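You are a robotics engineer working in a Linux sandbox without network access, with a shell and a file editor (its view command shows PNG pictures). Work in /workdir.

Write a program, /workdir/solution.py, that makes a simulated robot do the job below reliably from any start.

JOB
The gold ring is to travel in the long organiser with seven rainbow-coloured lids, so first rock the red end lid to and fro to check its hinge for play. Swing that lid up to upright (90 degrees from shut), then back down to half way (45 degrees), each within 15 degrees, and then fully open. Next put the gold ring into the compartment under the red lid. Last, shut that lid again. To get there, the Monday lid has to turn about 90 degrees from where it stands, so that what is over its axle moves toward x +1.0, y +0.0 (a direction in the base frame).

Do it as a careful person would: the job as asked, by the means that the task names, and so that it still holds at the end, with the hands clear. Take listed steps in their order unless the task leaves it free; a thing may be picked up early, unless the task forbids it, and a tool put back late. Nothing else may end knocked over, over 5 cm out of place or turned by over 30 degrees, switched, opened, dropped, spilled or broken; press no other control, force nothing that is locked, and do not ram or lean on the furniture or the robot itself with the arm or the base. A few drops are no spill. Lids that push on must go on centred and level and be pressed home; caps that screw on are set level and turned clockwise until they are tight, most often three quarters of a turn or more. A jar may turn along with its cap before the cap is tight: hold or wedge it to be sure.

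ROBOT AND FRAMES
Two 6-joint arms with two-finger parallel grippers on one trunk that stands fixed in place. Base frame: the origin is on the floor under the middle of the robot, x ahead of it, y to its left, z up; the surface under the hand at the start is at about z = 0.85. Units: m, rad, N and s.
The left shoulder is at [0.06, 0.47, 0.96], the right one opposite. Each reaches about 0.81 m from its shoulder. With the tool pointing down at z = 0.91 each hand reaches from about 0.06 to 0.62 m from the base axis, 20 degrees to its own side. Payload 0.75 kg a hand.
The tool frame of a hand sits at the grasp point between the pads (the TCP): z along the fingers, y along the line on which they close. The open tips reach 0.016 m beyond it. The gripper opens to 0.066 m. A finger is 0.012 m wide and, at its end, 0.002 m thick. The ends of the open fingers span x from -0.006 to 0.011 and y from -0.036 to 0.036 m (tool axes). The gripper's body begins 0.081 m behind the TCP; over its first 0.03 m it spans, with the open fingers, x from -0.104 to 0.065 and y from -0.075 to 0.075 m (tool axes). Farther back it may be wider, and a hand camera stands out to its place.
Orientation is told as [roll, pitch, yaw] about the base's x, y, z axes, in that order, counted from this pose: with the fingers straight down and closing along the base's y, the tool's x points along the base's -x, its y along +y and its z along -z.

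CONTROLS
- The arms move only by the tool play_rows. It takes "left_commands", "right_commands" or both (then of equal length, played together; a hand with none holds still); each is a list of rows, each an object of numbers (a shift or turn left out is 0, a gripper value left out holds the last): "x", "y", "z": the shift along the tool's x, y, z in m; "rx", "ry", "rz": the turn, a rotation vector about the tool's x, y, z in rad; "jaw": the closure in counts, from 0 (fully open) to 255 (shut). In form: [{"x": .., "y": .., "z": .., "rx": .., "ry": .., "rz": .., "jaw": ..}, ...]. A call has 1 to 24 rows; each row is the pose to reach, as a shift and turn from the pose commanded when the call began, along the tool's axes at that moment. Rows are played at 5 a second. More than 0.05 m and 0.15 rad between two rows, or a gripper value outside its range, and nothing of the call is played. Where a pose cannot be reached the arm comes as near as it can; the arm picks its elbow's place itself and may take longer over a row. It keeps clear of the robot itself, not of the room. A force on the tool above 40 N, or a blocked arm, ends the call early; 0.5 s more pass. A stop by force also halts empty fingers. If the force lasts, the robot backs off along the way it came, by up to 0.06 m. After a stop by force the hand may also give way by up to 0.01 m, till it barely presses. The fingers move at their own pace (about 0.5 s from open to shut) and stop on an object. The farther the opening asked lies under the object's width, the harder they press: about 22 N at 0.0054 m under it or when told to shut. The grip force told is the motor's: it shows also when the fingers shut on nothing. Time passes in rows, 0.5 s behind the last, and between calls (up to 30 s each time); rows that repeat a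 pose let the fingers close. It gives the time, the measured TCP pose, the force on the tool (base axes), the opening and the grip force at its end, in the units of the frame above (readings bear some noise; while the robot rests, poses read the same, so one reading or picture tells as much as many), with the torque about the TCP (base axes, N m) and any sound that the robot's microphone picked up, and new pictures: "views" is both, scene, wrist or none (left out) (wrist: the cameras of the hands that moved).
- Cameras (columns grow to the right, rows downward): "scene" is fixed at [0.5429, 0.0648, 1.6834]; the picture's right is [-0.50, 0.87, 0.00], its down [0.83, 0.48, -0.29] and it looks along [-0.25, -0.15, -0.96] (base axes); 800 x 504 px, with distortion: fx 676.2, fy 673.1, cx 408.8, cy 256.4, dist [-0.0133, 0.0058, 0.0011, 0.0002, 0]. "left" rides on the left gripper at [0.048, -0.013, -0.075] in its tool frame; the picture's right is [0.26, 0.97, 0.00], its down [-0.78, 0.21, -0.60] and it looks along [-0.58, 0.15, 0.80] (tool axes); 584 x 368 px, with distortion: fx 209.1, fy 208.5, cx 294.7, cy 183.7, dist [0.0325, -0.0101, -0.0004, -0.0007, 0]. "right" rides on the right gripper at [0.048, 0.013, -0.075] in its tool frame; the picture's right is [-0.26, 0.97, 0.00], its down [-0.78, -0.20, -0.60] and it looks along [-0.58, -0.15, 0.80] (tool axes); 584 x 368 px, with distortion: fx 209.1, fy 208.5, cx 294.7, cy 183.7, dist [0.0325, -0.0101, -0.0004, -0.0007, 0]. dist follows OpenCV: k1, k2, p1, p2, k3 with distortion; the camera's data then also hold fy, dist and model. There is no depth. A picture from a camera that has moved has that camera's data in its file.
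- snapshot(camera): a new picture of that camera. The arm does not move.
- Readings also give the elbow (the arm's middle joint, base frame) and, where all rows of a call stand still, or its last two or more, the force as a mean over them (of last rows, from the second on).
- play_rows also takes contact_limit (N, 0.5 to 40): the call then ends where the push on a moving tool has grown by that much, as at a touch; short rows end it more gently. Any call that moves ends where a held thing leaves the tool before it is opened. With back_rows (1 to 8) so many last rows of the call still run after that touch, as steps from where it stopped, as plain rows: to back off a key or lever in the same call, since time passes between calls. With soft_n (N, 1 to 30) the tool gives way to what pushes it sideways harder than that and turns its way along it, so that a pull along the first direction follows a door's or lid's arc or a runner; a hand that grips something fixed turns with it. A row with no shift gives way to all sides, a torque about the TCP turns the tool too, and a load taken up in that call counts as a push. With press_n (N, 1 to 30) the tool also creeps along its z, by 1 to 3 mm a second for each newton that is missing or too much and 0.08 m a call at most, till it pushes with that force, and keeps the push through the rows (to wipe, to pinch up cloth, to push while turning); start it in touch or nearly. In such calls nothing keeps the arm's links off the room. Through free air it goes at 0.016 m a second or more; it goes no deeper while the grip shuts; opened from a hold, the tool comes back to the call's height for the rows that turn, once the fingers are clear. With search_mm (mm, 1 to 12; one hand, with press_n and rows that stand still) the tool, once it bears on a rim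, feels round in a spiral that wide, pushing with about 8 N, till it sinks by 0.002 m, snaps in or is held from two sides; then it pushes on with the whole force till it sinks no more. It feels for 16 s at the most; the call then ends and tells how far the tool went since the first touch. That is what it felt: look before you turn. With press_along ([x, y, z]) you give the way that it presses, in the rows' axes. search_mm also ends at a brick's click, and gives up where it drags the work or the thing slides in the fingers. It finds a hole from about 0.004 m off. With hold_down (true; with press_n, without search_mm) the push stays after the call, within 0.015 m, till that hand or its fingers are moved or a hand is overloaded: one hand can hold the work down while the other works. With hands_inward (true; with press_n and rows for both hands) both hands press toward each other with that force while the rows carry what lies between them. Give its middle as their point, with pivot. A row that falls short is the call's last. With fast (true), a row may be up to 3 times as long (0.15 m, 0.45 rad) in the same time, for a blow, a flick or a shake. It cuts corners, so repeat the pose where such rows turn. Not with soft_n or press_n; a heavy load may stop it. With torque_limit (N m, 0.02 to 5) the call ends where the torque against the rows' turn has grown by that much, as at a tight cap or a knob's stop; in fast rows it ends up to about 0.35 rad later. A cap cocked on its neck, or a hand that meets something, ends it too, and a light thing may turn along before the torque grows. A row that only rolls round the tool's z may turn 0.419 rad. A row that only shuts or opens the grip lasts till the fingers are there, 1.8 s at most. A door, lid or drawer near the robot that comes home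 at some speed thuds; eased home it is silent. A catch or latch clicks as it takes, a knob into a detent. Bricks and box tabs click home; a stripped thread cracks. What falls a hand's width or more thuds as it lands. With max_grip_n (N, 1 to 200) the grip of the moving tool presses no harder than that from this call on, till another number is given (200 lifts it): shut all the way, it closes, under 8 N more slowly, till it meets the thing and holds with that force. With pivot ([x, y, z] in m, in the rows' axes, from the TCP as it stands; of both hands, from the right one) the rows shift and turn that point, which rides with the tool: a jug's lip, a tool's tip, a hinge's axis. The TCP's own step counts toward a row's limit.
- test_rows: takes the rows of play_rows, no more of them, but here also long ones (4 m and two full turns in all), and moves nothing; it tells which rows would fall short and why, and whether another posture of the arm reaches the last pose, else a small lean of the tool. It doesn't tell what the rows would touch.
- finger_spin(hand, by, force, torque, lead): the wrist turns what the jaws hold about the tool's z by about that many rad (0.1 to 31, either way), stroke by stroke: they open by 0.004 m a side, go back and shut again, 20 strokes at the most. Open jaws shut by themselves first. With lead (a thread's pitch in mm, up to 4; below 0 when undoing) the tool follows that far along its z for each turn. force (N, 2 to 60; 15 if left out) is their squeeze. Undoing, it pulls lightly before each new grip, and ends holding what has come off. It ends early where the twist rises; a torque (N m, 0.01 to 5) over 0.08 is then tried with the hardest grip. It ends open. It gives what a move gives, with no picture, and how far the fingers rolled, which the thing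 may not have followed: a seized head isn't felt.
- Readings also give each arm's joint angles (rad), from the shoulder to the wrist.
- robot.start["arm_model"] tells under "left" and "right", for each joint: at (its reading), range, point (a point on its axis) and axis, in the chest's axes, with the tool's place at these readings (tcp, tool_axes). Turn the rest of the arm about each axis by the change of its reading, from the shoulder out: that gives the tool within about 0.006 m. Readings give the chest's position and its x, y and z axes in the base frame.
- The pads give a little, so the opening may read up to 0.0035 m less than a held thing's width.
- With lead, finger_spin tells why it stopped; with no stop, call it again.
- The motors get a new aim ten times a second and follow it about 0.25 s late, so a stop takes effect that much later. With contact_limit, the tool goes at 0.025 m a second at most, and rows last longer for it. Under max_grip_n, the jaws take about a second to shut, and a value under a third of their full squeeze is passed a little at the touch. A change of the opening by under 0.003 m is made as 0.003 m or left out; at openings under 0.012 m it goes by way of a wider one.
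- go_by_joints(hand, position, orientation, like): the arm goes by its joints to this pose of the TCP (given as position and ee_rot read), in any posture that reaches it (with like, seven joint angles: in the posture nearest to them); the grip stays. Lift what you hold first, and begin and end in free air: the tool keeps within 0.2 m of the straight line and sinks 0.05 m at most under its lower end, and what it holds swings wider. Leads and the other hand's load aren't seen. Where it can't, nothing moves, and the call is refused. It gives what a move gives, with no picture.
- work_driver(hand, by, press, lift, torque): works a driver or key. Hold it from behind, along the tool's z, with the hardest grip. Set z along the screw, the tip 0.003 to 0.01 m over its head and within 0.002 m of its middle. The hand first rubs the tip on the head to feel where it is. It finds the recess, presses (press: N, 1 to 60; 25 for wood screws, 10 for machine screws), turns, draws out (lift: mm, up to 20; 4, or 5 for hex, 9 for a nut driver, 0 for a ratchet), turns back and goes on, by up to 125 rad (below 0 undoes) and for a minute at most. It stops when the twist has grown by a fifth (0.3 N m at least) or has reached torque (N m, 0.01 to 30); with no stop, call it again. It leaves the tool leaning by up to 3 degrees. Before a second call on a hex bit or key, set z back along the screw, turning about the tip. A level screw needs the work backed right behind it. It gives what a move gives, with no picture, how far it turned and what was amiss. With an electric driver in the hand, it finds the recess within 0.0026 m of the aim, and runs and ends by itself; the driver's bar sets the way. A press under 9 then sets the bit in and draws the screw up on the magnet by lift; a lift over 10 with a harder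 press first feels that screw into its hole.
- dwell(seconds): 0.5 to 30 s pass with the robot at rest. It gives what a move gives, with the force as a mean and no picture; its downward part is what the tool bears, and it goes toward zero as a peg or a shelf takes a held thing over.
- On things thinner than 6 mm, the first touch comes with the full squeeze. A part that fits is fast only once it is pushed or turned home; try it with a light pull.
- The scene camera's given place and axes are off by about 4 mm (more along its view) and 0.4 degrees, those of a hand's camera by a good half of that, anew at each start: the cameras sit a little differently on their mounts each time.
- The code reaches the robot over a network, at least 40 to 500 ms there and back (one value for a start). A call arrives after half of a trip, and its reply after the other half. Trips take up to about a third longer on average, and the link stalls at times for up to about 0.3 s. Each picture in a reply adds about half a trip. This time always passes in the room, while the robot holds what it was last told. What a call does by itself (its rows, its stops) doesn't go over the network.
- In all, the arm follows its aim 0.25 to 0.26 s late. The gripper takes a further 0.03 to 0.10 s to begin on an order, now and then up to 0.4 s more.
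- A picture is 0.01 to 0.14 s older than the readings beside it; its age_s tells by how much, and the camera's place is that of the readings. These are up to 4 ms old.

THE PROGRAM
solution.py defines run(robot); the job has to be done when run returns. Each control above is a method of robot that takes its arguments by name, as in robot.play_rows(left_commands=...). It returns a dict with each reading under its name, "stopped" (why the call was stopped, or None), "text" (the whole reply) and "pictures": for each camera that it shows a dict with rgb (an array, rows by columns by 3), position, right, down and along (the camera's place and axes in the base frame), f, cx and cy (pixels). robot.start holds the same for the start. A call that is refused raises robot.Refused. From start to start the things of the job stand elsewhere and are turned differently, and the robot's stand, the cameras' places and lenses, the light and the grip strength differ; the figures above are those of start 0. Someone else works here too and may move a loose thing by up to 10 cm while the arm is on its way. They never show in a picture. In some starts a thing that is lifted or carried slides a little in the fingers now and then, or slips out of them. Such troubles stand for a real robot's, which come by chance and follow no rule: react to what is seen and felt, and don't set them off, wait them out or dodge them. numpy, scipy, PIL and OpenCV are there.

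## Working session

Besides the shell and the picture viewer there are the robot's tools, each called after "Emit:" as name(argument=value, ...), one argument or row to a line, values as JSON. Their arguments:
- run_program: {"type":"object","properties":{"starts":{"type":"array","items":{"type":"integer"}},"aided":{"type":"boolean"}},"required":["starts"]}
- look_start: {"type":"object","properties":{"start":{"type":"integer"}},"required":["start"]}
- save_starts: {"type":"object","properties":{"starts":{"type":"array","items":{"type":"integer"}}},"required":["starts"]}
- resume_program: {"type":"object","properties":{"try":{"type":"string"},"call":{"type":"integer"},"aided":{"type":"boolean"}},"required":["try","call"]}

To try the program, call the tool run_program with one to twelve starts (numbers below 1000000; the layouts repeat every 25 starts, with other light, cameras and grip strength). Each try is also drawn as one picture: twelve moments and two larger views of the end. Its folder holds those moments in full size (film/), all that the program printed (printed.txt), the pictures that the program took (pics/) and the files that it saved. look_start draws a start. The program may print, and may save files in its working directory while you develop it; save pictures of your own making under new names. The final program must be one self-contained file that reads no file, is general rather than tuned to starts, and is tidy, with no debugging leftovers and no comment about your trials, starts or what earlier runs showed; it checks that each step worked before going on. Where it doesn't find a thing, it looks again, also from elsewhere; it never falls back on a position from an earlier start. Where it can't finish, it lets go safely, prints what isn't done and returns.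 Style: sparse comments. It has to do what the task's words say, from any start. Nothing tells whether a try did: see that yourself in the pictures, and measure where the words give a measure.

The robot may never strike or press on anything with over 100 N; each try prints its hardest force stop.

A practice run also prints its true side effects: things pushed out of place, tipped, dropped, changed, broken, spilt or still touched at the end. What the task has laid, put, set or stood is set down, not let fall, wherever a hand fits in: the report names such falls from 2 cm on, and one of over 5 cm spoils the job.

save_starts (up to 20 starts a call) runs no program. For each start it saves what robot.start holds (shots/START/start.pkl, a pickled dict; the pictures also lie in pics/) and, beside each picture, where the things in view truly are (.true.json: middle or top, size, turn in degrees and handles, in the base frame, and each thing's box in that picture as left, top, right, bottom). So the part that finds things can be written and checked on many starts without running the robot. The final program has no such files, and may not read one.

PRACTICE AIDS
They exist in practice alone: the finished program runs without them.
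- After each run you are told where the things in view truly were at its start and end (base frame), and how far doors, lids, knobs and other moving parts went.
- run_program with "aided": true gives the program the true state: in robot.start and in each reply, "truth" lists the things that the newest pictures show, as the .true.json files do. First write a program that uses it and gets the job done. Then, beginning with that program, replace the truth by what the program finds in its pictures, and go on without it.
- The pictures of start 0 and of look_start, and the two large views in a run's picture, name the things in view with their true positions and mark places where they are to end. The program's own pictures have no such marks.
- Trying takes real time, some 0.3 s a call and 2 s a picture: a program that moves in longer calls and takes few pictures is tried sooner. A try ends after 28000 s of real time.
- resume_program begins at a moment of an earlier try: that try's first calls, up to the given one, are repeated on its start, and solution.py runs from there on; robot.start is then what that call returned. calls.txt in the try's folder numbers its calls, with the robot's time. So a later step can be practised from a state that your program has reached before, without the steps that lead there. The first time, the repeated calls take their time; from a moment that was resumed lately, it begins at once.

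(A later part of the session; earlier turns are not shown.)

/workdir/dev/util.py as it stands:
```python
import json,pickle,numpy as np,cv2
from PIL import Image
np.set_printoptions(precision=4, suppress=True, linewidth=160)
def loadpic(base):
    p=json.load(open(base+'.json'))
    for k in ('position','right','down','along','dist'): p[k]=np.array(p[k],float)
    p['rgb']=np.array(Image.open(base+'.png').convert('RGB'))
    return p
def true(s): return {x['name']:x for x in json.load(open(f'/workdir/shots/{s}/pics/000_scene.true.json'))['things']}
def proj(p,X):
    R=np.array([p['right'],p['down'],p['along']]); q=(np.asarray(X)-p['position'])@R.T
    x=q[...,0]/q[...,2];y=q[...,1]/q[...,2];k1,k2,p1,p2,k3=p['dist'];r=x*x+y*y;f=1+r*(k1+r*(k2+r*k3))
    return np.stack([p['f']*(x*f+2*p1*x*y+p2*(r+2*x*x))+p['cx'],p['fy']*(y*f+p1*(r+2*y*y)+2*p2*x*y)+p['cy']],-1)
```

```bash
cd /workdir/dev; cat p_job.py
```

```text
FIRST_LOOK, NEXT_LOOK = (0.012, 0.006, 4.0, 4.0), (0.005, 0.0015, 0.8, 2.0)
WELL = np.array([-BOX_DEPTH / 2, 0, 0])
FREE_SPOT = np.array([-0.11, 0.03, -BOX_HEIGHT])
FULLY_OPEN, CARRY_HEIGHT, RING_WIDEST = 120, 0.037, 0.0228
HOOK_AXES, HOOK_POST = aim(-75, 65, 90), np.array([-0.075, 0.02, 0.035])
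NAIL = np.array([-0.0012, FULL_OPENING / 2, TIP_Z])
SWING_AXES, SWING_POST = aim(57, 52, -90), np.array([-0.03, -0.055, 0.045])


def raised(pose, height):
    """A pose over a grasp on the counter, drawn back along the fingers to pass the lids' tabs."""
    return pose.moved(height * Z - 1.5 * np.clip(height - 0.004, 0, 0.016) * pose.R[:, 2] * [1, 1, 0])


class Job:
    def __init__(self, robot):
        self.robot = robot
        self.left, self.right = Hand(robot, 'left'), Hand(robot, 'right')
        self.left.other, self.right.other = self.right, self.left
        self.box, self.angle, self.lid_seen = None, 0.0, False
        self.taken = None
        self.left.view()
        self.right.view()

    def at(self, point, axes, part=TIP):
        """The tool's pose that puts a part of it at a point of the box frame."""
        return self.box * Pose(np.asarray(point) - axes @ part, axes)

    def withdraw(self):
        """Sets the ring down if it is in the fingers, and takes both hands away."""
        if self.taken:
            (hand, pose), self.taken = self.taken, None
            if 0.001 < hand.opening < RING_WIDEST:
                self.carry(hand, pose.moved(CARRY_HEIGHT * Z))
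                hand.lower(pose.moved(-0.003 * Z))
                hand.grip(2 * RING_RADIUS + 0.008)
                hand.move(pose.moved(CARRY_HEIGHT * Z), step=0.008)
        self.left.park()
        self.right.park()

    def views(self):
        """Pictures of the counter with their cameras' poses: from the fixed camera, then from each hand."""
        self.withdraw()
        view = View(self.robot.snapshot(camera='scene')['pictures']['scene'])
        yield view, view.pose
        for (ahead, lean), hand in itertools.product(((0.4, 20), (0.32, 0), (0.47, 20)), (self.right, self.left)):
            hand.grip(FULL_OPENING)
            hand.move(Pose([ahead, 0.1 * hand.side, COUNTER_Z + 0.17], aim(-25 * hand.side, lean, 0)), step=0.03)
            view = hand.view()
            hand.park()
            yield view, view.read * hand.fix * hand.mount

    def survey(self):
        for view, eye in self.views():
            self.box = find_box(view, eye)
            if self.box is not None:
                return
        raise Setback('the organiser was not found')

    def look(self, hand, doubt=NEXT_LOOK):
        """Corrects the places of the box and the tool and the lid's angle; tells whether that worked."""
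        view = hand.view()
        found = locate_tool(view, self.box.inv() * view.read * hand.fix, hand.mount, doubt)
        if found is None:
            return False
        tool, angle = found
        slew = rotvec((view.read * hand.fix).R @ (self.box * tool).R.T)[2]
        if doubt is NEXT_LOOK or abs(slew) > 0.15:
            self.box = self.box.moved(0, slew * Z)
        self.box = self.box.moved((view.read.p - (self.box * tool).p) * [1, 1, 0])
        hand.fix = view.read.inv() * self.box * tool
        self.lid_seen = angle is not None
        self.angle = angle if self.lid_seen else self.angle
        return True

    def watch(self, hand, point, axes, part=TIP, doubt=FIRST_LOOK, lid=True):
        """Goes to a point from which the box shows and measures the lid, shifting the view if need be."""
        for spot in np.add(point, [(0, 0, 0), (-0.015, -0.015, 0.015), (0, -0.01, 0.04)]):
            for _ in range(2):
                hand.move(self.at(spot, axes, part))
                found = self.look(hand, doubt)
                if not found or np.linalg.norm(hand.pose(part) - self.box(spot)) < 0.012:
                    break
            if found and (self.lid_seen or not lid):
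                return
            doubt = FIRST_LOOK
        raise Setback(f'the {hand.name} camera did not show the organiser')

    def press(self, hand, point, axes, force):
        """Presses on a lid with shut fingers, until the force is reached or a catch clicks."""
        hand.grip(0)
        hand.settle(self.at(point + 0.009 * Z, axes), 0.002)
        goal = self.at(point - 0.002 * Z, axes)
        hand.move(goal, step=0.005)
        for _ in range(18):
            if 'click' in hand.reply['text'] or hand.force[2] > force:
                break
            hand.bear_down(goal(TIP))

    def unlatch(self):
        """The right hand holds the box down while a left fingertip lifts the red lid's tab."""
        holder, hook = self.right, self.left
        axes, spot = aim(90, 35, -90), np.array([-0.04, -2 * LID_PITCH, LID_THICK])
        self.watch(holder, spot + 0.05 * Z, axes)
        if self.angle > 38:
            return
        self.press(holder, spot, axes, 25)
        hook.grip(FULL_OPENING)
        self.watch(hook, HOOK_POST + 0.02 * Z, HOOK_AXES, NAIL)
        for _ in range(4):
            self.lift_tab(hook)
            self.watch(hook, HOOK_POST, HOOK_AXES, NAIL, NEXT_LOOK)
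            if self.angle > 38:
                break
        holder.move(holder.pose.moved(0.05 * Z), step=0.01)
        hook.park()
        if self.angle < 38:
            raise Setback('the red lid did not come open')

    def lift_tab(self, hand):
        def nail(x, z):
            return self.at([x, 0.002, z], HOOK_AXES, NAIL)

        hand.settle(nail(-0.064, 0.004), 0.002)
        self.look(hand)
        hand.settle(nail(-0.058, -0.011))
        hand.move(nail(-0.0455, -0.011), step=0.003)
        for _ in range(30):
            hand.shove(0.005, 3 * X)
            height = self.box.inv()(hand.pose(NAIL))[2]
            if height > 0.004:
                break
        else:
            raise Setback('the tab did not give')
        if height < 0.018:
            hand.move(nail(-0.04, 0.013), nail(-0.027, 0.024), step=0.004)

    def touch(self, angle, side, gap=0.0):
        """The pose at which the shut fingers meet the lid's underside (side 1) or top (side -1) at an angle."""
        lid = turn(Y, angle)
        spot = np.array([-0.034, -0.005, 0])
        points = (finger_points(0) - TIP) @ SWING_AXES.T @ lid + spot
        heights = points[(points[:, 0] > -LID_LENGTH) & (np.abs(points[:, 1]) < LID_WIDTH / 2), 2]
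        spot[2] = -heights.max() - gap if side > 0 else LID_THICK - heights.min() + gap
        return self.at(lid @ spot, SWING_AXES)

    def swing(self, side, target, within):
        """The right fingers come in from the side and nudge the lid up (side 1) or down (side -1) to an angle."""
        hand = self.right
        for _ in range(3):
            if side * (target - self.angle) < within:
                break
            aside = -0.028 * self.box.R[:, 1]
            start, end = self.touch(self.angle, side, 0.007), self.touch(target, side, 0.007)
            hand.settle(start.moved(aside), 0.003)
            hand.settle(start, 0.003)
            hand.move(*[self.touch(angle, side) for angle in np.linspace(self.angle, target, 7)], step=0.004)
            hand.move(end, end.moved(aside), step=0.008)
            self.watch(hand, SWING_POST, SWING_AXES, doubt=NEXT_LOOK)
        if abs(self.angle - target) > within + 4:
            raise Setback(f'the red lid stands at {self.angle:.0f} degrees, not {target}')

    def view_hinge(self):
        self.left.park()
        self.right.grip(0)
        self.watch(self.right, SWING_POST, SWING_AXES)

    def begin_swing(self):
        if self.angle < 38:
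            self.unlatch()
        self.view_hinge()
        if self.angle < 33:
            raise Setback('the red lid is too far down')

    def rock(self):
        if self.angle > 98:
            self.draw_down(55)
        self.begin_swing()
        self.swing(1, 88, 6)
        self.swing(-1, 45, 7)

    def open_fully(self):
        self.begin_swing()
        self.swing(1, FULLY_OPEN, 4)

    def clearance(self, poses, opening, angle):
        """The gripper's least distances from the box and its lid, and from the room for other things behind it."""
        points = np.vstack([(self.box.inv() * pose)(gripper_points(opening)) for pose in poses])
        box = min(distance(points, [-depth, -6.5 * LID_PITCH, bottom], [0, 0.0185, LID_THICK])
                  for depth, bottom in ((BOX_DEPTH, -1), (LID_LENGTH, 0)))
        lid = distance(points @ turn(Y, angle), LID_CORNERS[0], LID_CORNERS[-1])
        return min(box, lid), distance(points, [0.055, -1, -1], [1, 1, 0.06])

    def level_axes(self, hand, heading, lean):
        """Level jaws, with the camera on the side from which it sees the row of lids."""
        return aim(-hand.side * heading, lean, 180 if hand is self.left else 0)

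    def across(self, hand, point, leans):
        """The steepest axes with the jaws across the box that reach a point well: (ease, lean, axes)."""
        options = []
        for lean in leans:
            axes = self.level_axes(hand, min(85, 100 - 0.7 * lean), lean)
            options.append((min(hand.bend(self.at(point, axes)), 1.15) - 0.004 * lean, lean, axes))
        return max(options, key=lambda option: option[0])

    def post(self, hand):
        return WELL + ([-0.015, 0.025, 0.02] if hand is self.left else [-0.05, -0.06, 0.02])

    def best_grasp(self, ring, angle, margins, options):
        """The best of (hand, axes for taking the ring, axes and point for setting it down), or None."""
        best, most = None, -np.inf
        for hand, take, put, point in options:
            pose = Pose(ring - take @ TIP - RING_HEIGHT / 2 * Z, take)
            room, behind = self.clearance([raised(pose, rise) for rise in (0.004, 0.02, 0.04)], RING_OPENING, angle)
            ease = hand.bend(pose, self.at(point, put)) if room > margins[0] and behind > margins[1] else 0
            score = (min(ease, 1.15) + 30 * min(room, 0.015) + 8 * min(behind, 0.01)
                     - 0.2 * np.arccos(-take[2, 2]) + 0.05 * np.abs(take[:, 1] @ put[:, 1]))
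            if ease > 0.78 and score > most:
                best, most = (hand, take, put), score
        return best

    def plan_stowing(self, ring, margin):
        """One hand takes the ring and puts it in, tilting it by 20 degrees at most."""
        options = []
        for hand in (self.left, self.right):
            _, lean, put = self.across(hand, WELL, (15, 25, 35, 40))
            options += [(hand, self.level_axes(hand, heading, lean - less), put, WELL)
                        for heading in range(0, 121, 15) for less in (0, 10, 20) if lean > less]
        return self.best_grasp(ring, FULLY_OPEN, (margin, 0), options)

    def shift_ring(self, ring):
        """Moves the ring to the free counter in front of the box."""
        options = [(hand, axes, axes, FREE_SPOT) for hand in (self.left, self.right) for lean in (10, 25, 40)
                   for heading in range(-15, 136, 15) for axes in [aim(-hand.side * heading, lean, 0)]]
        plan = self.best_grasp(ring, self.angle, (0.004 if self.angle > 70 else -0.002, -1), options)
        if plan:
            hand, axes, _ = plan
            self.take_ring(hand, ring, axes)
            self.taken = hand, self.taken[1].moved((self.box(FREE_SPOT) - ring) * [1, 1, 0])
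            self.withdraw()
        elif self.angle > 70:
            self.draw_down(55)
        else:
            self.poke(ring, self.box.R[:, 0])
            raise Setback('the ring lies out of reach')

    def make_room(self):
        """Moves the ring away first if the open lid would be in the way of taking it."""
        ring = self.spot_ring()
        if not self.plan_stowing(ring, 0.011):
            self.shift_ring(ring)

    def spot_ring(self):
        """The place of the ring on the counter or on the box, or None if it lies in the open compartment."""
        best, most, inside = None, 0.07, False
        for number, (view, eye) in enumerate(self.views()):
            box = find_box(view, eye)
            if box is not None:
                self.box = self.box if number else box
                eye = self.box * box.inv() * eye
                inside |= self.angle > 100 and gold_in_compartment(view, self.box.inv() * eye)
            ring, strength = find_ring(view, eye, 0)
            if self.beside_box(ring) < 0:
                perched, strength = find_ring(view, eye, BOX_HEIGHT + LID_THICK)
                if strength > 0.15 and self.off_well(ring, [0.009, 0.007]) and self.off_well(perched, [0.017, 0.013]):
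                    return perched
            elif strength > most:
                best, most = ring, strength
            # A hand's camera is less sure of the compartment, so it searches the counter as well.
            if inside and not number:
                break
            if most > 0.115:
                return best
        if inside:
            return None
        if best is None:
            self.topple_ring()
            raise Setback('the ring was not found lying flat')
        return best

    def beside_box(self, point):
        return distance(self.box.inv()([point]), [-BOX_DEPTH - 0.004, -6.5 * LID_PITCH, -1], [0.004, 0.022, 1])

    def off_well(self, point, bounds):
        return (np.abs(self.box.inv()(point) - WELL)[:2] > bounds).any()

    def topple_ring(self):
        """Looks for the ring on its edge and tips it over."""
        for view, eye in self.views():
            for ring, axis in standing_rings(view, eye):
                if -0.005 < self.beside_box(ring) < 0.17 and self.box.inv()(ring)[0] < 0.03 and self.poke(ring, axis):
                    return

    def poke(self, ring, axis):
        """Pushes a standing or leaning ring with a fingertip if a close look finds it; tells whether it did."""
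        def stroke(centre, way, axes):
            start, end = (Pose(centre + ahead * way - axes @ TIP, axes) for ahead in (-0.02, 0.008))
            return [raised(start, 0.05), raised(start, 0.02), start, end, raised(end, 0.02), raised(end, 0.05)]

        self.withdraw()
        options, ring = [], np.r_[ring[:2], COUNTER_Z + RING_RADIUS]
        for hand, angle, lean in itertools.product((self.left, self.right), range(0, 360, 45), (25, 45)):
            way, axes = turn(Z, angle) @ axis, aim(-30 * hand.side, lean, 0)
            poses = stroke(ring, way, axes)
            room = min(*self.clearance(poses, 0, self.angle), 0.005)
            ease = hand.bend(*poses) if room > -0.002 else 0
            if ease > 0.78:
                score = min(ease, 1.15) + abs(way @ axis) + 150 * room + 10 * self.beside_box(ring + 0.014 * way)
                options.append((score, hand, way, axes))
        if not options:
            return False
        _, hand, way, axes = max(options, key=lambda option: option[0])
        hand.grip(FULL_OPENING)
        hand.move(*[raised(Pose(ring - axes @ TIP, axes), rise) for rise in (0.1, 0.07)], step=0.03)
        view = hand.view()
        near = [centre for centre, _ in standing_rings(view, view.read * hand.fix * hand.mount)
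                if np.linalg.norm(centre - ring) < 0.025]
        if near:
            hand.grip(0)
            hand.move(*stroke(near[0], way, axes), step=0.005)
        hand.park()
        return bool(near)

    def holds_ring(self, hand):
        return 0.015 < hand.opening < RING_WIDEST

    def take_ring(self, hand, ring, axes):
        """Takes the ring by its outside; gives its centre in the tool frame."""
        sole = min((finger_points(0) - TIP) @ axes[2])
        grasp = TIP + axes.T @ ((sole + RING_HEIGHT / 2) * Z - RING_SETBACK * (axes[:, 2] * [1, 1, 0]))

        def over(height):
            return raised(Pose(ring - axes @ grasp, axes), height)

        def sighted(doubt):
            view = hand.view()
            return sight_ring(view, view.read * hand.fix * hand.mount, ring, np.array([doubt, doubt, doubt / 2]))

        hand.move(over(0.11), over(0.08), step=0.03)
        hand.grip(FULL_OPENING)
        place = sighted(0.014)
        hand.grip(RING_OPENING)
        if place is None:
            hand.move(over(0.045))
            place = sighted(0.014)
        if place is None:
            self.poke(ring, self.box.R[:, 0])
            raise Setback('the ring does not lie where it was')
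        ring = place
        for height, doubt in ((0.03, 0.006), (0.012, 0.004)):
            hand.settle(over(height), 0.002)
            place = sighted(doubt)
            ring = ring if place is None else place
        hand.lower(over(0.004), over(-0.004))
        clear = raised(hand.pose, 0.02)
        self.taken = hand, clear.moved(-0.02 * Z)
        hand.grip(0)
        hand.move(clear, clear.moved((CARRY_HEIGHT - 0.02) * Z), step=0.008)
        self.check_grip(hand)
        return grasp

    def check_grip(self, hand):
        if not self.holds_ring(hand):
            raise Setback('the ring is not in the fingers')

    def carry(self, hand, goal):
        """Moves the ring as low as the box and its lid allow."""
        for rise in (0, 0.012, 0.025, 0.04, 0.055):
            path = between(hand.pose.moved(rise * Z), goal.moved(rise * Z), 0.008, 0.2)
            if self.clearance(path, 2 * RING_RADIUS, self.angle)[0] > 0.007:
                break
        hand.move(hand.pose.moved(rise * Z), path[-1], goal)

    def put_ring(self, hand, grasp, axes):
        self.carry(hand, self.at(self.post(hand), axes, grasp))
        self.watch(hand, self.post(hand), axes, grasp, lid=False)
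        self.check_grip(hand)
        if self.angle < 100:
            raise Setback('the red lid is no longer open')
        hand.move(self.at(WELL + [-0.03, 0, 0.016], axes, grasp), self.at(WELL + 0.014 * Z, axes, grasp))
        self.look(hand)
        slant = axes[:, 2] * [1, 1, 0]
        spot = WELL + 0.0015 * X + 0.003 * slant
        for height, within in ((0.011, 0.002), (0.004, 0.004)):
            hand.settle(self.at(spot + height * Z, axes, grasp), within)
        self.check_grip(hand)
        # The tapered fingers go in only as far as they fit, and narrow again so as not to wedge on the way out.
        hand.move(self.at(spot + (0.01 * np.linalg.norm(slant) - 0.008) * Z, axes, grasp), step=0.004)
        hand.grip(2 * RING_RADIUS + 0.0035)
        hand.grip(0.013)
        if self.holds_ring(hand):
            raise Setback('the ring stayed in the fingers')
        self.taken = None
        hand.move(hand.pose.moved(-0.03 * hand.pose.R[:, 2]), step=0.006)

    def stow_ring(self):
        for _ in range(6):
            ring = self.spot_ring()
            if ring is None:
                return
            plan = self.plan_stowing(ring, 0.005 if ring[2] < COUNTER_Z + BOX_HEIGHT else -0.001)
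            if not plan:
                self.shift_ring(ring)
            elif self.angle < 100:
                self.open_fully()
            else:
                hand, take, put = plan
                self.put_ring(hand, self.take_ring(hand, ring, take), put)
        raise Setback('the ring is not in the compartment')

    def draw_down(self, target):
        """The far pad of the open jaws draws the lid down to about an angle; gives the hand that did it."""
        behind = np.array([0.004, 0, 0.05])
        ease, hand, axes = max(((ease + 0.1 * (hand is self.left), hand, axes) for hand in (self.left, self.right)
                                for ease, _, axes in [self.across(hand, behind, (25, 35, 45, 50))]), key=lambda o: o[0])
        hand.other.park()
        hand.grip(FULL_OPENING)
        self.watch(hand, self.post(hand) + 0.035 * Z, axes, lid=False)
        if self.angle > target + 14:
            pad = np.array([TIP_X, FULL_OPENING / 2 * np.sign(axes[0, 1]), TIP_Z])
            arc = [turn(Y, angle) @ [-0.036, 0, 0.005] + max(0, -0.016 * np.cos(np.radians(angle))) * X
                   for angle in np.linspace(self.angle, target, 12)]
            start = arc[0] + 0.01 * X
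            hand.move(self.at([start[0], 0, 0.062], axes, pad), self.at(start + 0.003 * Z, axes, pad), step=0.01)
            hand.move(*[self.at(point, axes, pad) for point in arc], step=0.005)
            hand.move(hand.pose.moved(0.03 * Z))
            self.watch(hand, self.post(hand) + 0.025 * Z, axes, doubt=NEXT_LOOK)
            if self.angle > target + 24:
                raise Setback('the red lid did not come down')
        return hand

    def shut(self):
        hand = self.draw_down(6)
        spot = np.array([-0.04, 0, LID_THICK])
        self.press(hand, spot, self.across(hand, spot, (15, 25, 35))[2], 34)
        hand.move(hand.pose.moved(0.03 * Z), step=0.008)
        self.view_hinge()
        if self.angle > 2.5:
            raise Setback('the red lid is not home')

    def attempt(self, name, step, needs_box=True):
        """Tries a step until it works, looking afresh after each setback; tells whether it did."""
        for again in range(6):
            try:
                if needs_box and (again or self.box is None):
                    self.survey()
                step()
                return True
            except (Setback, self.robot.Refused) as trouble:
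                print(f'Setback while {name}: {trouble}.')
        return False


def run(robot):
    job = Job(robot)
    steps = [('rocking the red lid', job.rock), ('opening it fully', job.open_fully),
             ('putting the ring in', job.stow_ring), ('shutting the lid', job.shut)]
    job.attempt('making room for the lid', job.make_room)
    while steps and job.attempt(*steps[0]):
        del steps[0]
    undone = [name for name, _ in steps]
    if not job.attempt('clearing the hands', job.withdraw, needs_box=False):
        undone.append('clearing the hands')
    print('Not done: ' + ', '.join(undone) + '.' if undone else 'Done.')
```

View /workdir/runs/042_start3013/pics/120_right.png

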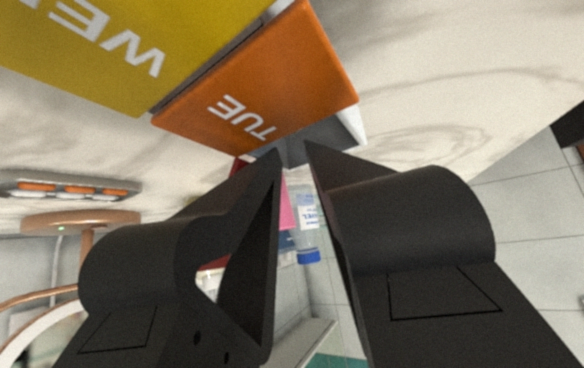

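View /workdir/runs/042_start3013/film.png

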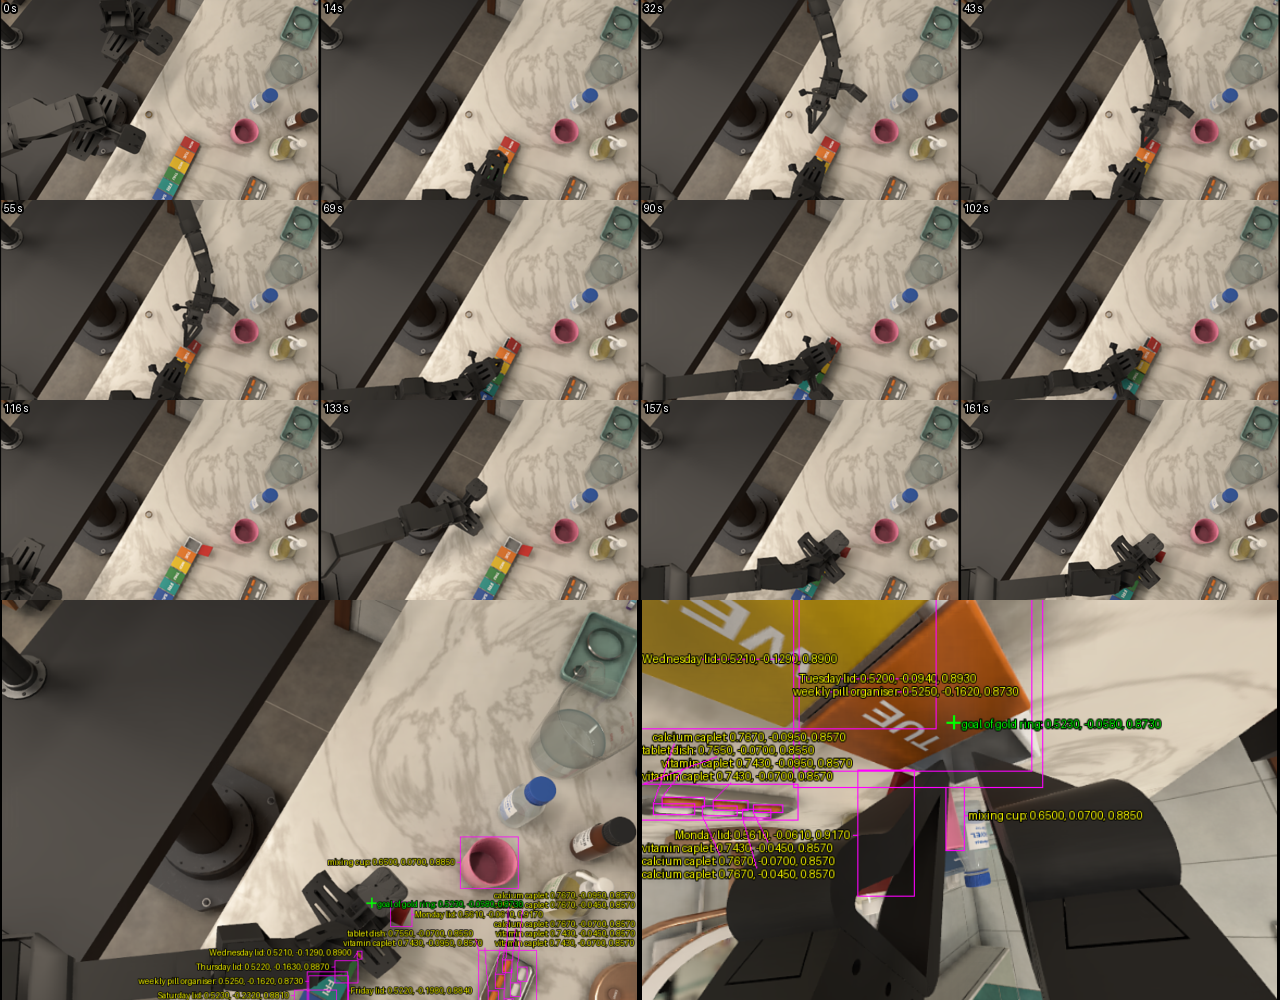

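```bash
cd /workdir/dev; cat p_vision.py p_ring.py; cat x_debug.py x_resume.py; cat k9.py
```

```text
class View:
    """A picture with its lens and the place of its camera as read."""

    def __init__(self, picture):
        axes = np.array([picture['right'], picture['down'], picture['along']]).T
        self.pose = Pose(picture['position'], Rotation.from_matrix(axes).as_matrix())
        self.f = picture['f']
        self.K = np.array([[self.f, 0, picture['cx']], [0, picture.get('fy', self.f), picture['cy']], [0, 0, 1]])
        self.dist = np.array(picture.get('dist', np.zeros(5)), float)
        rgb = picture['rgb'].astype(np.float32)
        top, low = rgb.max(2), rgb.min(2)
        pale = (top > 0.6 * np.percentile(top, 90)) & (top - low < 0.35 * top)
        white = np.median(rgb[pale], 0) if pale.any() else np.full(3, 180.0)
        self.rgb = cv2.GaussianBlur(rgb / white.astype(np.float32), (0, 0), 0.6)
        self.hue, self.sat, self.value = cv2.split(cv2.cvtColor(self.rgb, cv2.COLOR_RGB2HSV))
        self.dark = (self.value < 0.42) & (self.sat * self.value < 0.09)

    def pixels(self, points):
        """Pixels of points given in the camera's frame."""
        points = np.asarray(points, float)
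        flat = cv2.projectPoints(points.reshape(-1, 1, 3), np.zeros(3), np.zeros(3), self.K, self.dist)[0]
        return flat.reshape(points.shape[:-1] + (2,))

    def rays(self, pixels):
        flat = cv2.undistortPoints(np.asarray(pixels, float).reshape(-1, 1, 2), self.K, self.dist)[:, 0]
        return unit(np.c_[flat, np.ones(len(flat))])


def sample(image, pixels):
    pixels = np.clip(pixels, -1e4, 1e4).astype(np.float32)
    grid = pixels.reshape(-1, 1, 2) if pixels.ndim == 2 else pixels
    out = cv2.remap(image, grid[..., 0], grid[..., 1], cv2.INTER_LINEAR, borderMode=cv2.BORDER_REPLICATE)
    return out[:, 0] if pixels.ndim == 2 else out


def outline(view, mask):
    """Sub-pixel outline of a blob, without the parts on the picture's edge, and what lies outside it."""
    contour = max(cv2.findContours(mask.astype(np.uint8), cv2.RETR_EXTERNAL, cv2.CHAIN_APPROX_NONE)[0], key=len)
    points = contour[:, 0].astype(float)
    tangent = np.roll(points, -2, 0) - np.roll(points, 2, 0)
    normal = np.c_[-tangent[:, 1], tangent[:, 0]] / np.maximum(np.linalg.norm(tangent, axis=1), 1e-6)[:, None]
    steps = np.arange(-2.0, 3.01, 0.5)
    profile = sample(view.rgb, points[:, None] + steps[None, :, None] * normal[:, None])
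    inner, outer = profile[:, 0], profile[:, -1]
    share = np.einsum('nsc,nc->ns', profile - outer[:, None], inner - outer)
    share /= np.maximum(((inner - outer) ** 2).sum(1), 1e-6)[:, None]
    points = points + normal * (steps[0] - 0.25 + 0.5 * share.clip(0, 1).sum(1))[:, None]
    size = np.array(mask.shape[::-1])
    keep = ((points > 3) & (points < size - 4)).all(1)
    return points[keep], outer[keep]


def lid_blobs(view):
    """Patches that have the colour of a lid: (lid number, mask)."""
    blobs = []
    for k, hue in enumerate(LID_HUES):
        off = np.abs((view.hue - hue + 180) % 360 - 180)
        mask = (off < LID_HUE_SPAN[k]) & (view.sat > LID_MIN_SAT[k]) & (view.sat * view.value > 0.11)
        mask = cv2.morphologyEx(mask.astype(np.uint8), cv2.MORPH_OPEN, np.ones((3, 3), np.uint8))
        count, labels, stats, _ = cv2.connectedComponentsWithStats(mask)
        blobs += [(k, labels == i) for i in range(1, count) if stats[i, cv2.CC_STAT_AREA] >= 25]
    return blobs


LID_CORNERS = np.array(list(itertools.product((-0.0524, -0.001), (-0.016, 0.016), (0.0012, 0.003))))
BLOCK_EDGES = np.array([(i, j) for i in range(8) for j in range(i) if bin(i ^ j).count('1') == 1])


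def outside_blocks(eye, rays, blocks):
    """How far (rad) each ray from eye passes outside the silhouette of each eight-cornered block."""
    corners = blocks - eye
    normals = unit(np.cross(corners[:, BLOCK_EDGES[:, 0]], corners[:, BLOCK_EDGES[:, 1]]))
    sides = np.einsum('kec,kvc->kev', normals, corners)
    on_rim = (sides.max(2) < 1e-9) | (sides.min(2) > -1e-9)
    normals = normals * -np.sign(sides.sum(2))[..., None]
    return np.where(on_rim, (rays @ normals.reshape(-1, 3).T).reshape(-1, len(blocks), 12), -1).max(2)


def lid_gaps(eye, rays, lids, angle):
    """How far (rad) each ray passes outside the visible part of its lid; all in the box frame."""
    blocks = LID_CORNERS[None] - np.arange(7)[:, None, None] * LID_PITCH * Y
    # The shut lids' side faces lie in shadow, so they are tucked out of sight.
    blocks[:, ::2, 1] -= 0.6 * LID_CORNERS[::2, 1]
    blocks[0] = LID_CORNERS @ turn(Y, angle).T
    outside = outside_blocks(eye, rays, blocks)
    nearness = np.abs(eye[1] + np.arange(7) * LID_PITCH)
    hidden = np.where(nearness[None] < nearness[lids][:, None], -outside, -1).max(1)
    return np.maximum(outside[np.arange(len(lids)), lids], hidden)


def finger_block(opening, side):
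    """The corners of a finger's last 25 mm in the tool frame."""
    tip = itertools.product((-0.0012, 0.0085), (0.0, 0.0017), [TIP_Z])
    back = itertools.product((-0.0091, 0.0138), (0.0018, 0.0117), [TIP_Z - 0.025])
    corners = np.array([c for pair in zip(back, tip) for c in pair])
    return (corners + opening / 2 * Y) * [1, side, 1]


def finger_points(opening):
    """Points along both fingers' last 50 mm in the tool frame."""
    corners = np.vstack([finger_block(opening, side) for side in (-1, 1)])
    return np.linspace(corners[1::2], 2 * corners[::2] - corners[1::2], 40).reshape(-1, 3)


def gripper_points(opening):
    """Points along the whole fingers and on the gripper's body in the tool frame."""
    fingers = finger_points(opening)
    shanks = np.linspace(fingers[-8:], fingers[-8:] - 0.047 * Z, 12).reshape(-1, 3)
    body = list(itertools.product(np.linspace(-0.104, 0.065, 9), np.linspace(-0.075, 0.075, 9), (-0.081, -0.111)))
    return np.vstack([fingers, shanks, [(x, y, z) for x, y, z in body if abs(x) < 0.03 or abs(y) < 0.04]])


def distance(points, low, high):
    """The least distance of points from an upright block, below zero inside it."""
    beyond = np.maximum(low - points, points - high)
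    return (np.linalg.norm(beyond.clip(0), axis=1) + beyond.max(1).clip(None, 0)).min()


def find_mount(view, mount, opening):
    """The hand camera's true place on the tool, from the fingertips in its picture, or None."""
    dark = cv2.morphologyEx(view.dark.astype(np.uint8), cv2.MORPH_OPEN, np.ones((3, 3), np.uint8))
    labels = cv2.connectedComponents(dark)[1]
    fingers = []
    for side in (-1, 1):
        tip, body = view.pixels(mount.inv()([[TIP_X, side * (opening / 2 + 0.001), TIP_Z],
                                             [0.005, side * (opening / 2 + 0.005), 0]]))
        label = labels[int(body[1]), int(body[0])]
        if label == 0:
            return None
        points, beyond = outline(view, labels == label)
        points = points[(np.linalg.norm(points - tip, axis=1) < 28) & (beyond.min(1) > 0.5)]
        if len(points) < 50:
            return None
        fingers.append((view.rays(points) @ mount.R.T, finger_block(opening, side)[None]))

    def gaps(shift):
        return np.concatenate([view.f * outside_blocks(mount.p + shift, rays, block)[:, 0] for rays, block in fingers])

    fit = least_squares(gaps, np.zeros(3), loss='soft_l1', f_scale=0.5, x_scale=0.001)
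    return mount.moved(fit.x) if np.percentile(np.abs(fit.fun), 80) < 0.6 else None


def blob_rays(view, mask, count=40):
    pick = np.linspace(0, len(rows) - 1, count).astype(int)
    return view.rays(np.c_[columns[pick], rows[pick]])


def edge_rays(view, blobs):
    """Rays along the lids' own edges, leaving out where the robot hides them."""
    rays, lids = [np.zeros((0, 3))], [np.zeros(0, int)]
    near_robot = cv2.dilate(cv2.morphologyEx(view.dark.astype(np.uint8), cv2.MORPH_OPEN, np.ones((4, 4), np.uint8)),
                            np.ones((7, 7), np.uint8))
    for k, mask in blobs:
        hull = cv2.convexHull(cv2.findNonZero(mask.astype(np.uint8)))
        points, _ = outline(view, cv2.fillConvexPoly(np.zeros(mask.shape, np.uint8), hull, 1))
        points = points[near_robot[points[:, 1].astype(int), points[:, 0].astype(int)] == 0]
        points = points[::max(1, len(points) // 90)]
        if len(points):
            rays.append(view.rays(points))
            lids.append(np.full(len(points), k))
    return np.vstack(rays), np.concatenate(lids)


def blobs_on_lids(view, blobs, eye, angle, slack):
    kept = []
    for k, mask in blobs:
        rays = blob_rays(view, mask) @ eye.R.T
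        if np.mean(lid_gaps(eye.p, rays, np.full(len(rays), k), angle) < slack) > 0.7:
            kept.append((k, mask))
    return kept


def find_box(view, camera):
    """The box's pose from a picture of the whole counter, or None."""
    blobs = lid_blobs(view)
    top = COUNTER_Z + BOX_HEIGHT + LID_THICK
    spots = []
    for k, mask in blobs:
        rays = blob_rays(view, mask, 200) @ camera.R.T
        reach = (top - camera.p[2]) / rays[:, 2]
        share = mask.sum() * (reach.mean() / view.f) ** 2 / (LID_LENGTH * LID_WIDTH)
        if 0.4 < share < 1.4:
            spots.append((k, (camera.p + rays * reach[:, None]).mean(0)))
    best, most = None, 2
    for (i, a), (j, b) in itertools.combinations(spots, 2):
        if i == j or abs(np.linalg.norm(a - b) - (j - i) * LID_PITCH) > 0.006:
            continue
        along = unit(a - b)
        first = a + i * LID_PITCH * along
        support = len({k for k, c in spots if np.linalg.norm(first - k * LID_PITCH * along - c) < 0.007})
        if support + 0.01 * (j - i) > most and support >= 3:
            back = np.cross(along, Z)
            most = support + 0.01 * (j - i)
            best = Pose(first + LID_LENGTH / 2 * back - LID_THICK * Z, np.array([back, along, Z]).T)
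    if best is None:
        return None
    blobs = blobs_on_lids(view, [b for b in blobs if b[0] > 0], best.inv() * camera, 0, 0.01)
    rays, lids = edge_rays(view, blobs)
    if len(rays) < 40:
        return None

    def gaps(v):
        eye = best.moved([v[0], v[1], 0], v[2] * Z).inv() * camera
        return view.f * lid_gaps(eye.p, rays @ eye.R.T, lids, 0)

    v = least_squares(gaps, np.zeros(3), loss='soft_l1', f_scale=0.7, x_scale=[0.001, 0.001, 0.01]).x
    return best.moved([v[0], v[1], 0], v[2] * Z)


def lid_angle(view, blobs, eye):
    """The red lid's opening in degrees that fits the red patches best, or None."""
    red = np.zeros(view.dark.shape, bool)
    for _, mask in blobs:
        red |= mask
    rows, columns = np.mgrid[0:red.shape[0]:2, 0:red.shape[1]:2].reshape(2, -1)
    rays = view.rays(np.c_[columns, rows]) @ eye.R.T
    near = np.linalg.norm(np.cross(rays, eye.p), axis=1) < LID_LENGTH + 0.008
    near &= (rays @ eye.p < 0) & ~view.dark[rows, columns]
    rays, is_red = rays[near], red[rows, columns][near]
    if is_red.sum() < 4:
        return None
    angles = np.arange(-2, 126, 2.0)
    scores = []
    for angle in angles:
        frame = turn(Y, angle)
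        start, way = eye.p @ frame, rays @ frame
        with np.errstate(divide='ignore', invalid='ignore'):
            a, b = (LID_CORNERS[0] - start) / way, (LID_CORNERS[-1] - start) / way
        hit = np.minimum(a, b).max(1) < np.maximum(a, b).min(1)
        scores.append((hit & is_red).sum() / (hit | is_red).sum())
    return angles[np.argmax(scores)] if max(scores) > 0.3 else None


def robust_fit(gaps, start, spread, scale):
    """Fits unknowns that are about spread from zero to gaps in pixels, of which some are strays."""
    def residuals(step):
        gap = gaps(start + step * spread) / scale
        return np.r_[np.sign(gap) * np.sqrt(np.log1p(gap ** 2)) * scale, 2 * (start / spread + step)]

    return start + spread * least_squares(residuals, np.zeros(len(start)), max_nfev=25).x


def locate_tool(view, guess, mount, doubt):
    """The tool's pose in the box frame and the red lid's angle (None if unseen), or None.

    doubt: how far the guess may be off sideways and upward (m), in tilt and in yaw (degrees).
    """
    everything = lid_blobs(view)
    red, shut = [b for b in everything if b[0] == 0], [b for b in everything if b[0] > 0]
    spread = np.r_[doubt[0], doubt[0], doubt[1], np.radians([doubt[2], doubt[2], doubt[3], 30])]

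    def eye(v):
        return guess.moved(v[:3], v[3:6]) * mount

    v = np.zeros(7)
    blobs = blobs_on_lids(view, shut, eye(v), 0, 0.08 + 15 * doubt[0])
    if len({k for k, _ in blobs}) < 2:
        return None
    rays = np.vstack([blob_rays(view, mask, 20) for _, mask in blobs])
    lids = np.repeat([k for k, _ in blobs], 20)
    weights = np.repeat([min(mask.sum(), 300) for _, mask in blobs], 20)

    def overlap(v):
        gaps = lid_gaps(eye(v).p, rays @ eye(v).R.T, lids, 0).clip(0)
        return weights @ np.exp(-(gaps / 0.03) ** 2) * (1 - np.linalg.norm(v))

    shifts = np.arange(-2.5 * doubt[0], 2.51 * doubt[0], 0.004)
    v = max((np.r_[a, b, v[2:]] for a in shifts for b in shifts), key=overlap)
    angle = None
    for slack, scale in ((0.06, 3.0), (0.015, 1.0), (0.015, 0.5)):
        blobs = blobs_on_lids(view, shut, eye(v), 0, slack)
        if scale < 3:
            angle = lid_angle(view, red, eye(v)) if angle is None else angle
        if angle is not None:
            blobs += blobs_on_lids(view, red, eye(v), angle + np.degrees(v[6]), 0.04)
        rays, lids = edge_rays(view, blobs)
        if len(rays) < 50:
            return None

        def gaps(v):
            camera = eye(v)
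            return view.f * lid_gaps(camera.p, rays @ camera.R.T, lids, (angle or 0) + np.degrees(v[6])) - EDGE_BIAS

        v = robust_fit(gaps, v, spread, scale)
    good = np.mean(np.abs(gaps(v)) < 1.0)
    if good < 0.45 or len(set(lids)) < (2 if doubt[2] < 2 else 3):
        return None
    return guess.moved(v[:3], v[3:6]), angle + np.degrees(v[6]) if (lids == 0).sum() > 15 else None
def goldness(view):
    red, green, blue = cv2.split(view.rgb + 0.03)
    return np.log((red + green) / (2 * blue)) * (np.abs(view.hue - 38) < 30)


def gold_patches(gold, least):
    """Masks of the patches that stand out in a map of goldness."""
    level = np.clip(0.35 * cv2.dilate(gold, np.ones((31, 31), np.uint8)), 0.12, 0.3)
    mask = cv2.morphologyEx((gold > level).astype(np.uint8), cv2.MORPH_CLOSE, np.ones((5, 5), np.uint8))
    _, labels, stats, _ = cv2.connectedComponentsWithStats(mask)
    return [labels == i for i in np.flatnonzero(stats[1:, cv2.CC_STAT_AREA] > least) + 1]


def level_grid(xs, ys, z):
    return np.stack(np.broadcast_arrays(xs[:, None], ys[None], z), -1)


def gold_in_compartment(view, eye):
    opening = eye.inv()(level_grid(np.linspace(-0.04, -0.005, 36), np.linspace(-0.011, 0.012, 24), 0.0))
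    gold = sample(goldness(view), view.pixels(opening))
    return np.percentile(gold, 90) - np.median(gold) > 0.04


def gold_map(view, eye, height):
    """A level grid at a height over the counter within the arms' reach, and how golden it looks."""
    plane = level_grid(np.arange(0.18, 0.72, MAP_CELL), np.arange(-0.34, 0.34, MAP_CELL), COUNTER_Z + height)
    seen = eye.inv()(plane)
    pixels = view.pixels(seen)
    shown = (seen[..., 2] > 0.02) & (pixels > 0).all(2) & (pixels < view.dark.shape[::-1]).all(2)
    return plane, cv2.GaussianBlur(sample(goldness(view), pixels) * shown, (0, 0), 1.0)


def standing_rings(view, eye):
    """Gold patches that could be the ring on its edge: (centre, axis)."""
    plane, gold = gold_map(view, eye, RING_RADIUS)
    for mask in gold_patches(gold, 100):
        points = plane[mask]
        _, axis, along = np.linalg.eigh(np.cov(points.T))[1].T
        if gold[mask].max() > 0.3 and 0.016 < np.ptp(points @ along) < 0.043:
            yield points.mean(0), axis


def find_ring(view, eye, height):
    """The best trace of a ring lying flat at a height over the counter: (place, strength)."""
    plane, gold = gold_map(view, eye, height + RING_HEIGHT / 2)

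    def circle(radius):
        angles = np.linspace(0, 2 * np.pi, 16, endpoint=False)
        offsets = np.round(radius / MAP_CELL * np.c_[np.cos(angles), np.sin(angles)]).astype(int)
        return np.array([np.roll(gold, -offset, (0, 1)) for offset in offsets])

    band = circle(RING_RADIUS - 0.0008) - np.maximum(circle(RING_RADIUS + 0.005), circle(RING_RADIUS - 0.006))
    strength = np.sort(band, 0)[2:10].mean(0)
    best = np.unravel_index(strength.argmax(), strength.shape)
    return plane[best], strength[best]


RING_POINTS = np.array([[(RING_RADIUS - inset) * np.cos(angle), (RING_RADIUS - inset) * np.sin(angle), z]
                        for angle in np.linspace(0, 2 * np.pi, 48)
                        for inset, z in ((0, 0), (0.0007, 0.0027), (0.0007, -0.0027))])


def sight_ring(view, eye, guess, spread):
    """The centre of a level ring near guess from its outline in a close picture, or None."""
    def model(centre):
        return view.pixels(eye.inv()(RING_POINTS + centre))

    near_robot = cv2.dilate(cv2.morphologyEx(view.dark.astype(np.uint8), cv2.MORPH_OPEN, np.ones((5, 5), np.uint8)),
                            np.ones((7, 7), np.uint8))
    angles = np.linspace(0, 2 * np.pi, 32, endpoint=False)
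    normals = np.c_[np.cos(angles), np.sin(angles)]
    best, least = None, 2.5
    for mask in gold_patches(goldness(view), 40):
        pixels = cv2.findNonZero(mask.astype(np.uint8))
        ray = view.rays(pixels.mean(0))[0] @ eye.R.T
        start = eye.p + ray * (guess[2] - eye.p[2]) / min(ray[2], -0.05) - guess
        if np.linalg.norm(start) > 3 * spread[0] + RING_RADIUS:
            continue
        points, _ = outline(view, cv2.fillConvexPoly(np.zeros(mask.shape, np.uint8), cv2.convexHull(pixels), 1))
        if len(points) < 30:
            continue
        extremes = points[(points @ normals.T).argmax(0)]
        free = near_robot[extremes[:, 1].astype(int), extremes[:, 0].astype(int)] == 0
        if free.sum() < 14:
            continue

        def gaps(v):
            return ((extremes * normals).sum(1) - (model(guess + v) @ normals.T).max(0))[free] - 0.6

        v = robust_fit(gaps, robust_fit(gaps, start, spread, 3.0), spread, 0.7)
        misfit = np.percentile(np.abs(gaps(v)), 70) + 0.1 * (v[2] / spread[2]) ** 2
        if misfit < least:
            best, least = guess + v, misfit
    return best
import pickle, sys, traceback
np.set_printoptions(precision=1, suppress=True, linewidth=200)
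_LOG=open('log.txt','w'); _PICS=[]; _S={'n':0,'snap':None}
def _log(*a): print('[%d]'%_S['n'],*a,file=_LOG,flush=True)
def _truth(r,name):
    for x in r.get('truth') or []:
        if x['name']==name: return x
def _tr():
    r=_S['snap']; t=_truth(r,'Monday lid'); o=_truth(r,'weekly pill organiser'); g=_truth(r,'gold ring')
    return 'T '+' '.join(str(x) for x in (t and t['now'], t and t['pivot'], o and (o['yaw'],o['tilt']), g and (g['centre'],g['tilt'])) if x is not None) if r.get('truth') else ''
class _Robot:
    def __init__(s,r): s.r=r; s.start=r.start; s.Refused=r.Refused
    def snapshot(s,**k):
        _S['n']+=1; _S['snap']=r=s.r.snapshot(**k); return r
    def play_rows(s,**k):
        _S['n']+=1; r=s.r.play_rows(**k)
        for l in r['text'].split('\n'):
            if not l.startswith(('left','right','time','chest')) and l.strip(): _log('  said',l[:160])
        return r
    def __getattr__(s,n): return getattr(s.r,n)
def _wrap(owner,name,after=None,before=None):
    f=owner[name] if isinstance(owner,dict) else getattr(owner,name)
    def g(*a,**k):
        if before: before(*a,**k)
        r=f(*a,**k)
        if after: after(r,*a,**k)
        return r
    g.raw=f
    if isinstance(owner,dict): owner[name]=g
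    else: setattr(owner,name,g)
def _pic():
    return next(iter(_S['snap']['pictures'].values()))
def _loc(r,view,guess,mount,doubt):
    _PICS.append(dict(n=_S['n'],kind='box',pic=_pic(),guess=(guess.p,guess.R),mount=(mount.p,mount.R),doubt=doubt,res=r and ((r[0].p,r[0].R),r[1]),truth=_S['snap'].get('truth')))
    if r is None: _log('look FAILED',_tr())
    else: _log('look d',(r[0].p-guess.p)*1e3,np.degrees(rotvec(r[0].R@guess.R.T)),'ang',r[1] and round(r[1],1),_tr())
def _sight(r,view,eye,guess,spread,*a):
    _PICS.append(dict(n=_S['n'],kind='ring',pic=_pic(),eye=(eye.p,eye.R),guess=guess,spread=spread,res=r,truth=_S['snap'].get('truth')))
    _log('ring',None if r is None else (r*1e3,'d',(r-guess)*1e3,round(getattr(sight_ring,'debug',[0])[0],2)),_tr())
_wrap(globals(),'locate_tool',_loc); _wrap(globals(),'sight_ring',_sight)
_wrap(globals(),'find_ring',lambda r,*a,**k:_log('find_ring',r and (r[0]*1e3,round(float(r[1]),2)),_tr()))
_wrap(globals(),'gold_in_compartment',lambda r,*a:_log('find_ring in well?',r,_tr()))
_sr=standing_rings
def standing_rings(v,e):
    r=list(_sr(v,e)); _log('standing',[(c*1e3,a*100) for c,a in r],_tr()); return r
def _mv(r,h,*g,**k):
    _log('  ',h.name[0],'move err',(h.pose.p-g[-1].p)*1e3,'F',h.force,'el %.2f'%h.reply[h.name+'_joint angles'][3])
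_wrap(Hand,'move',_mv)
_wrap(Hand,'shove',lambda r,h,*a:_log('  ',h.name[0],'shove',h.pose.p*1e3,'F',h.force))
_wrap(Hand,'bear_down',lambda r,h,s:_log('  ',h.name[0],'shove down',(h.pose(TIP)-s)*1e3,'F',h.force))
_wrap(Hand,'grip',lambda r,h,o:_log('  ',h.name[0],'grip %.1f -> %.1f'%(o*1e3,h.opening*1e3)))
for _n in ('survey','unlatch','lift_tab','swing','take_ring','put_ring','draw_down','shift_ring','shut','press','topple_ring','poke'):
    _wrap(Job,_n,before=lambda j,*a,_n=_n,**k:_log('==',_n,[x.name if isinstance(x,Hand) else x for x in a if isinstance(x,(int,float,Hand))]))
_wrap(Setback,'__init__',lambda r,e,m:_log('!! SETBACK',m))
_wrap(Job,'best_grasp',lambda r,j,ring,*a:_log('plan',*((r[0].name,'take',r[1][:,2]*100,'put',r[2][:,2]*100) if r else ('none',)),'ring in box',j.box.inv()(ring)*1e3))
_run=run
def run(robot):
    try: _run(_Robot(robot))
    except Exception as e:
        _log(traceback.format_exc()); print('EXC',repr(e))
    finally: pickle.dump(_PICS,open('looks.pkl','wb'))
def run(robot):
    keep=pickle.load(open('/workdir/shots/0/start.pkl','rb'))
    r=_Robot(robot); _log('keys',list(robot.start))
    st=dict(robot.start); st.setdefault('arm_model',keep['arm_model'])
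    st['pictures']={n:robot.snapshot(camera=n)['pictures'][n] for n in ('left','right')}
    r.start=st
    try:
        job=Job(r); job.angle=118; job.withdraw()
        print(job.attempt('stow',job.stow_ring) and job.attempt('shut',job.shut)); job.withdraw()
    except Exception as e:
        _log(traceback.format_exc()); print('EXC',repr(e))
    finally: pickle.dump(_PICS,open('looks.pkl','wb'))
# how far the box moved between the scene pictures around the stowing
import sys,glob,os; sys.path.insert(0,'/workdir/dev')
from util import *
src=open('/workdir/solution.py').read().split('import pickle, sys, traceback')[0]; exec(src)
np.set_printoptions(precision=0)
for d in sorted(sum((glob.glob(f'/workdir/runs/{n}_*') for n in sys.argv[1:]),[])):
    P=[]
    for f in sorted(glob.glob(d+'/pics/*_scene.json'))[-2:]:
        v=View(loadpic(f[:-5])); P.append(find_box(v,v.pose).p[:2]*1e3)
    print(d.split('start')[1],P[1]-P[0],end=' | ')
```

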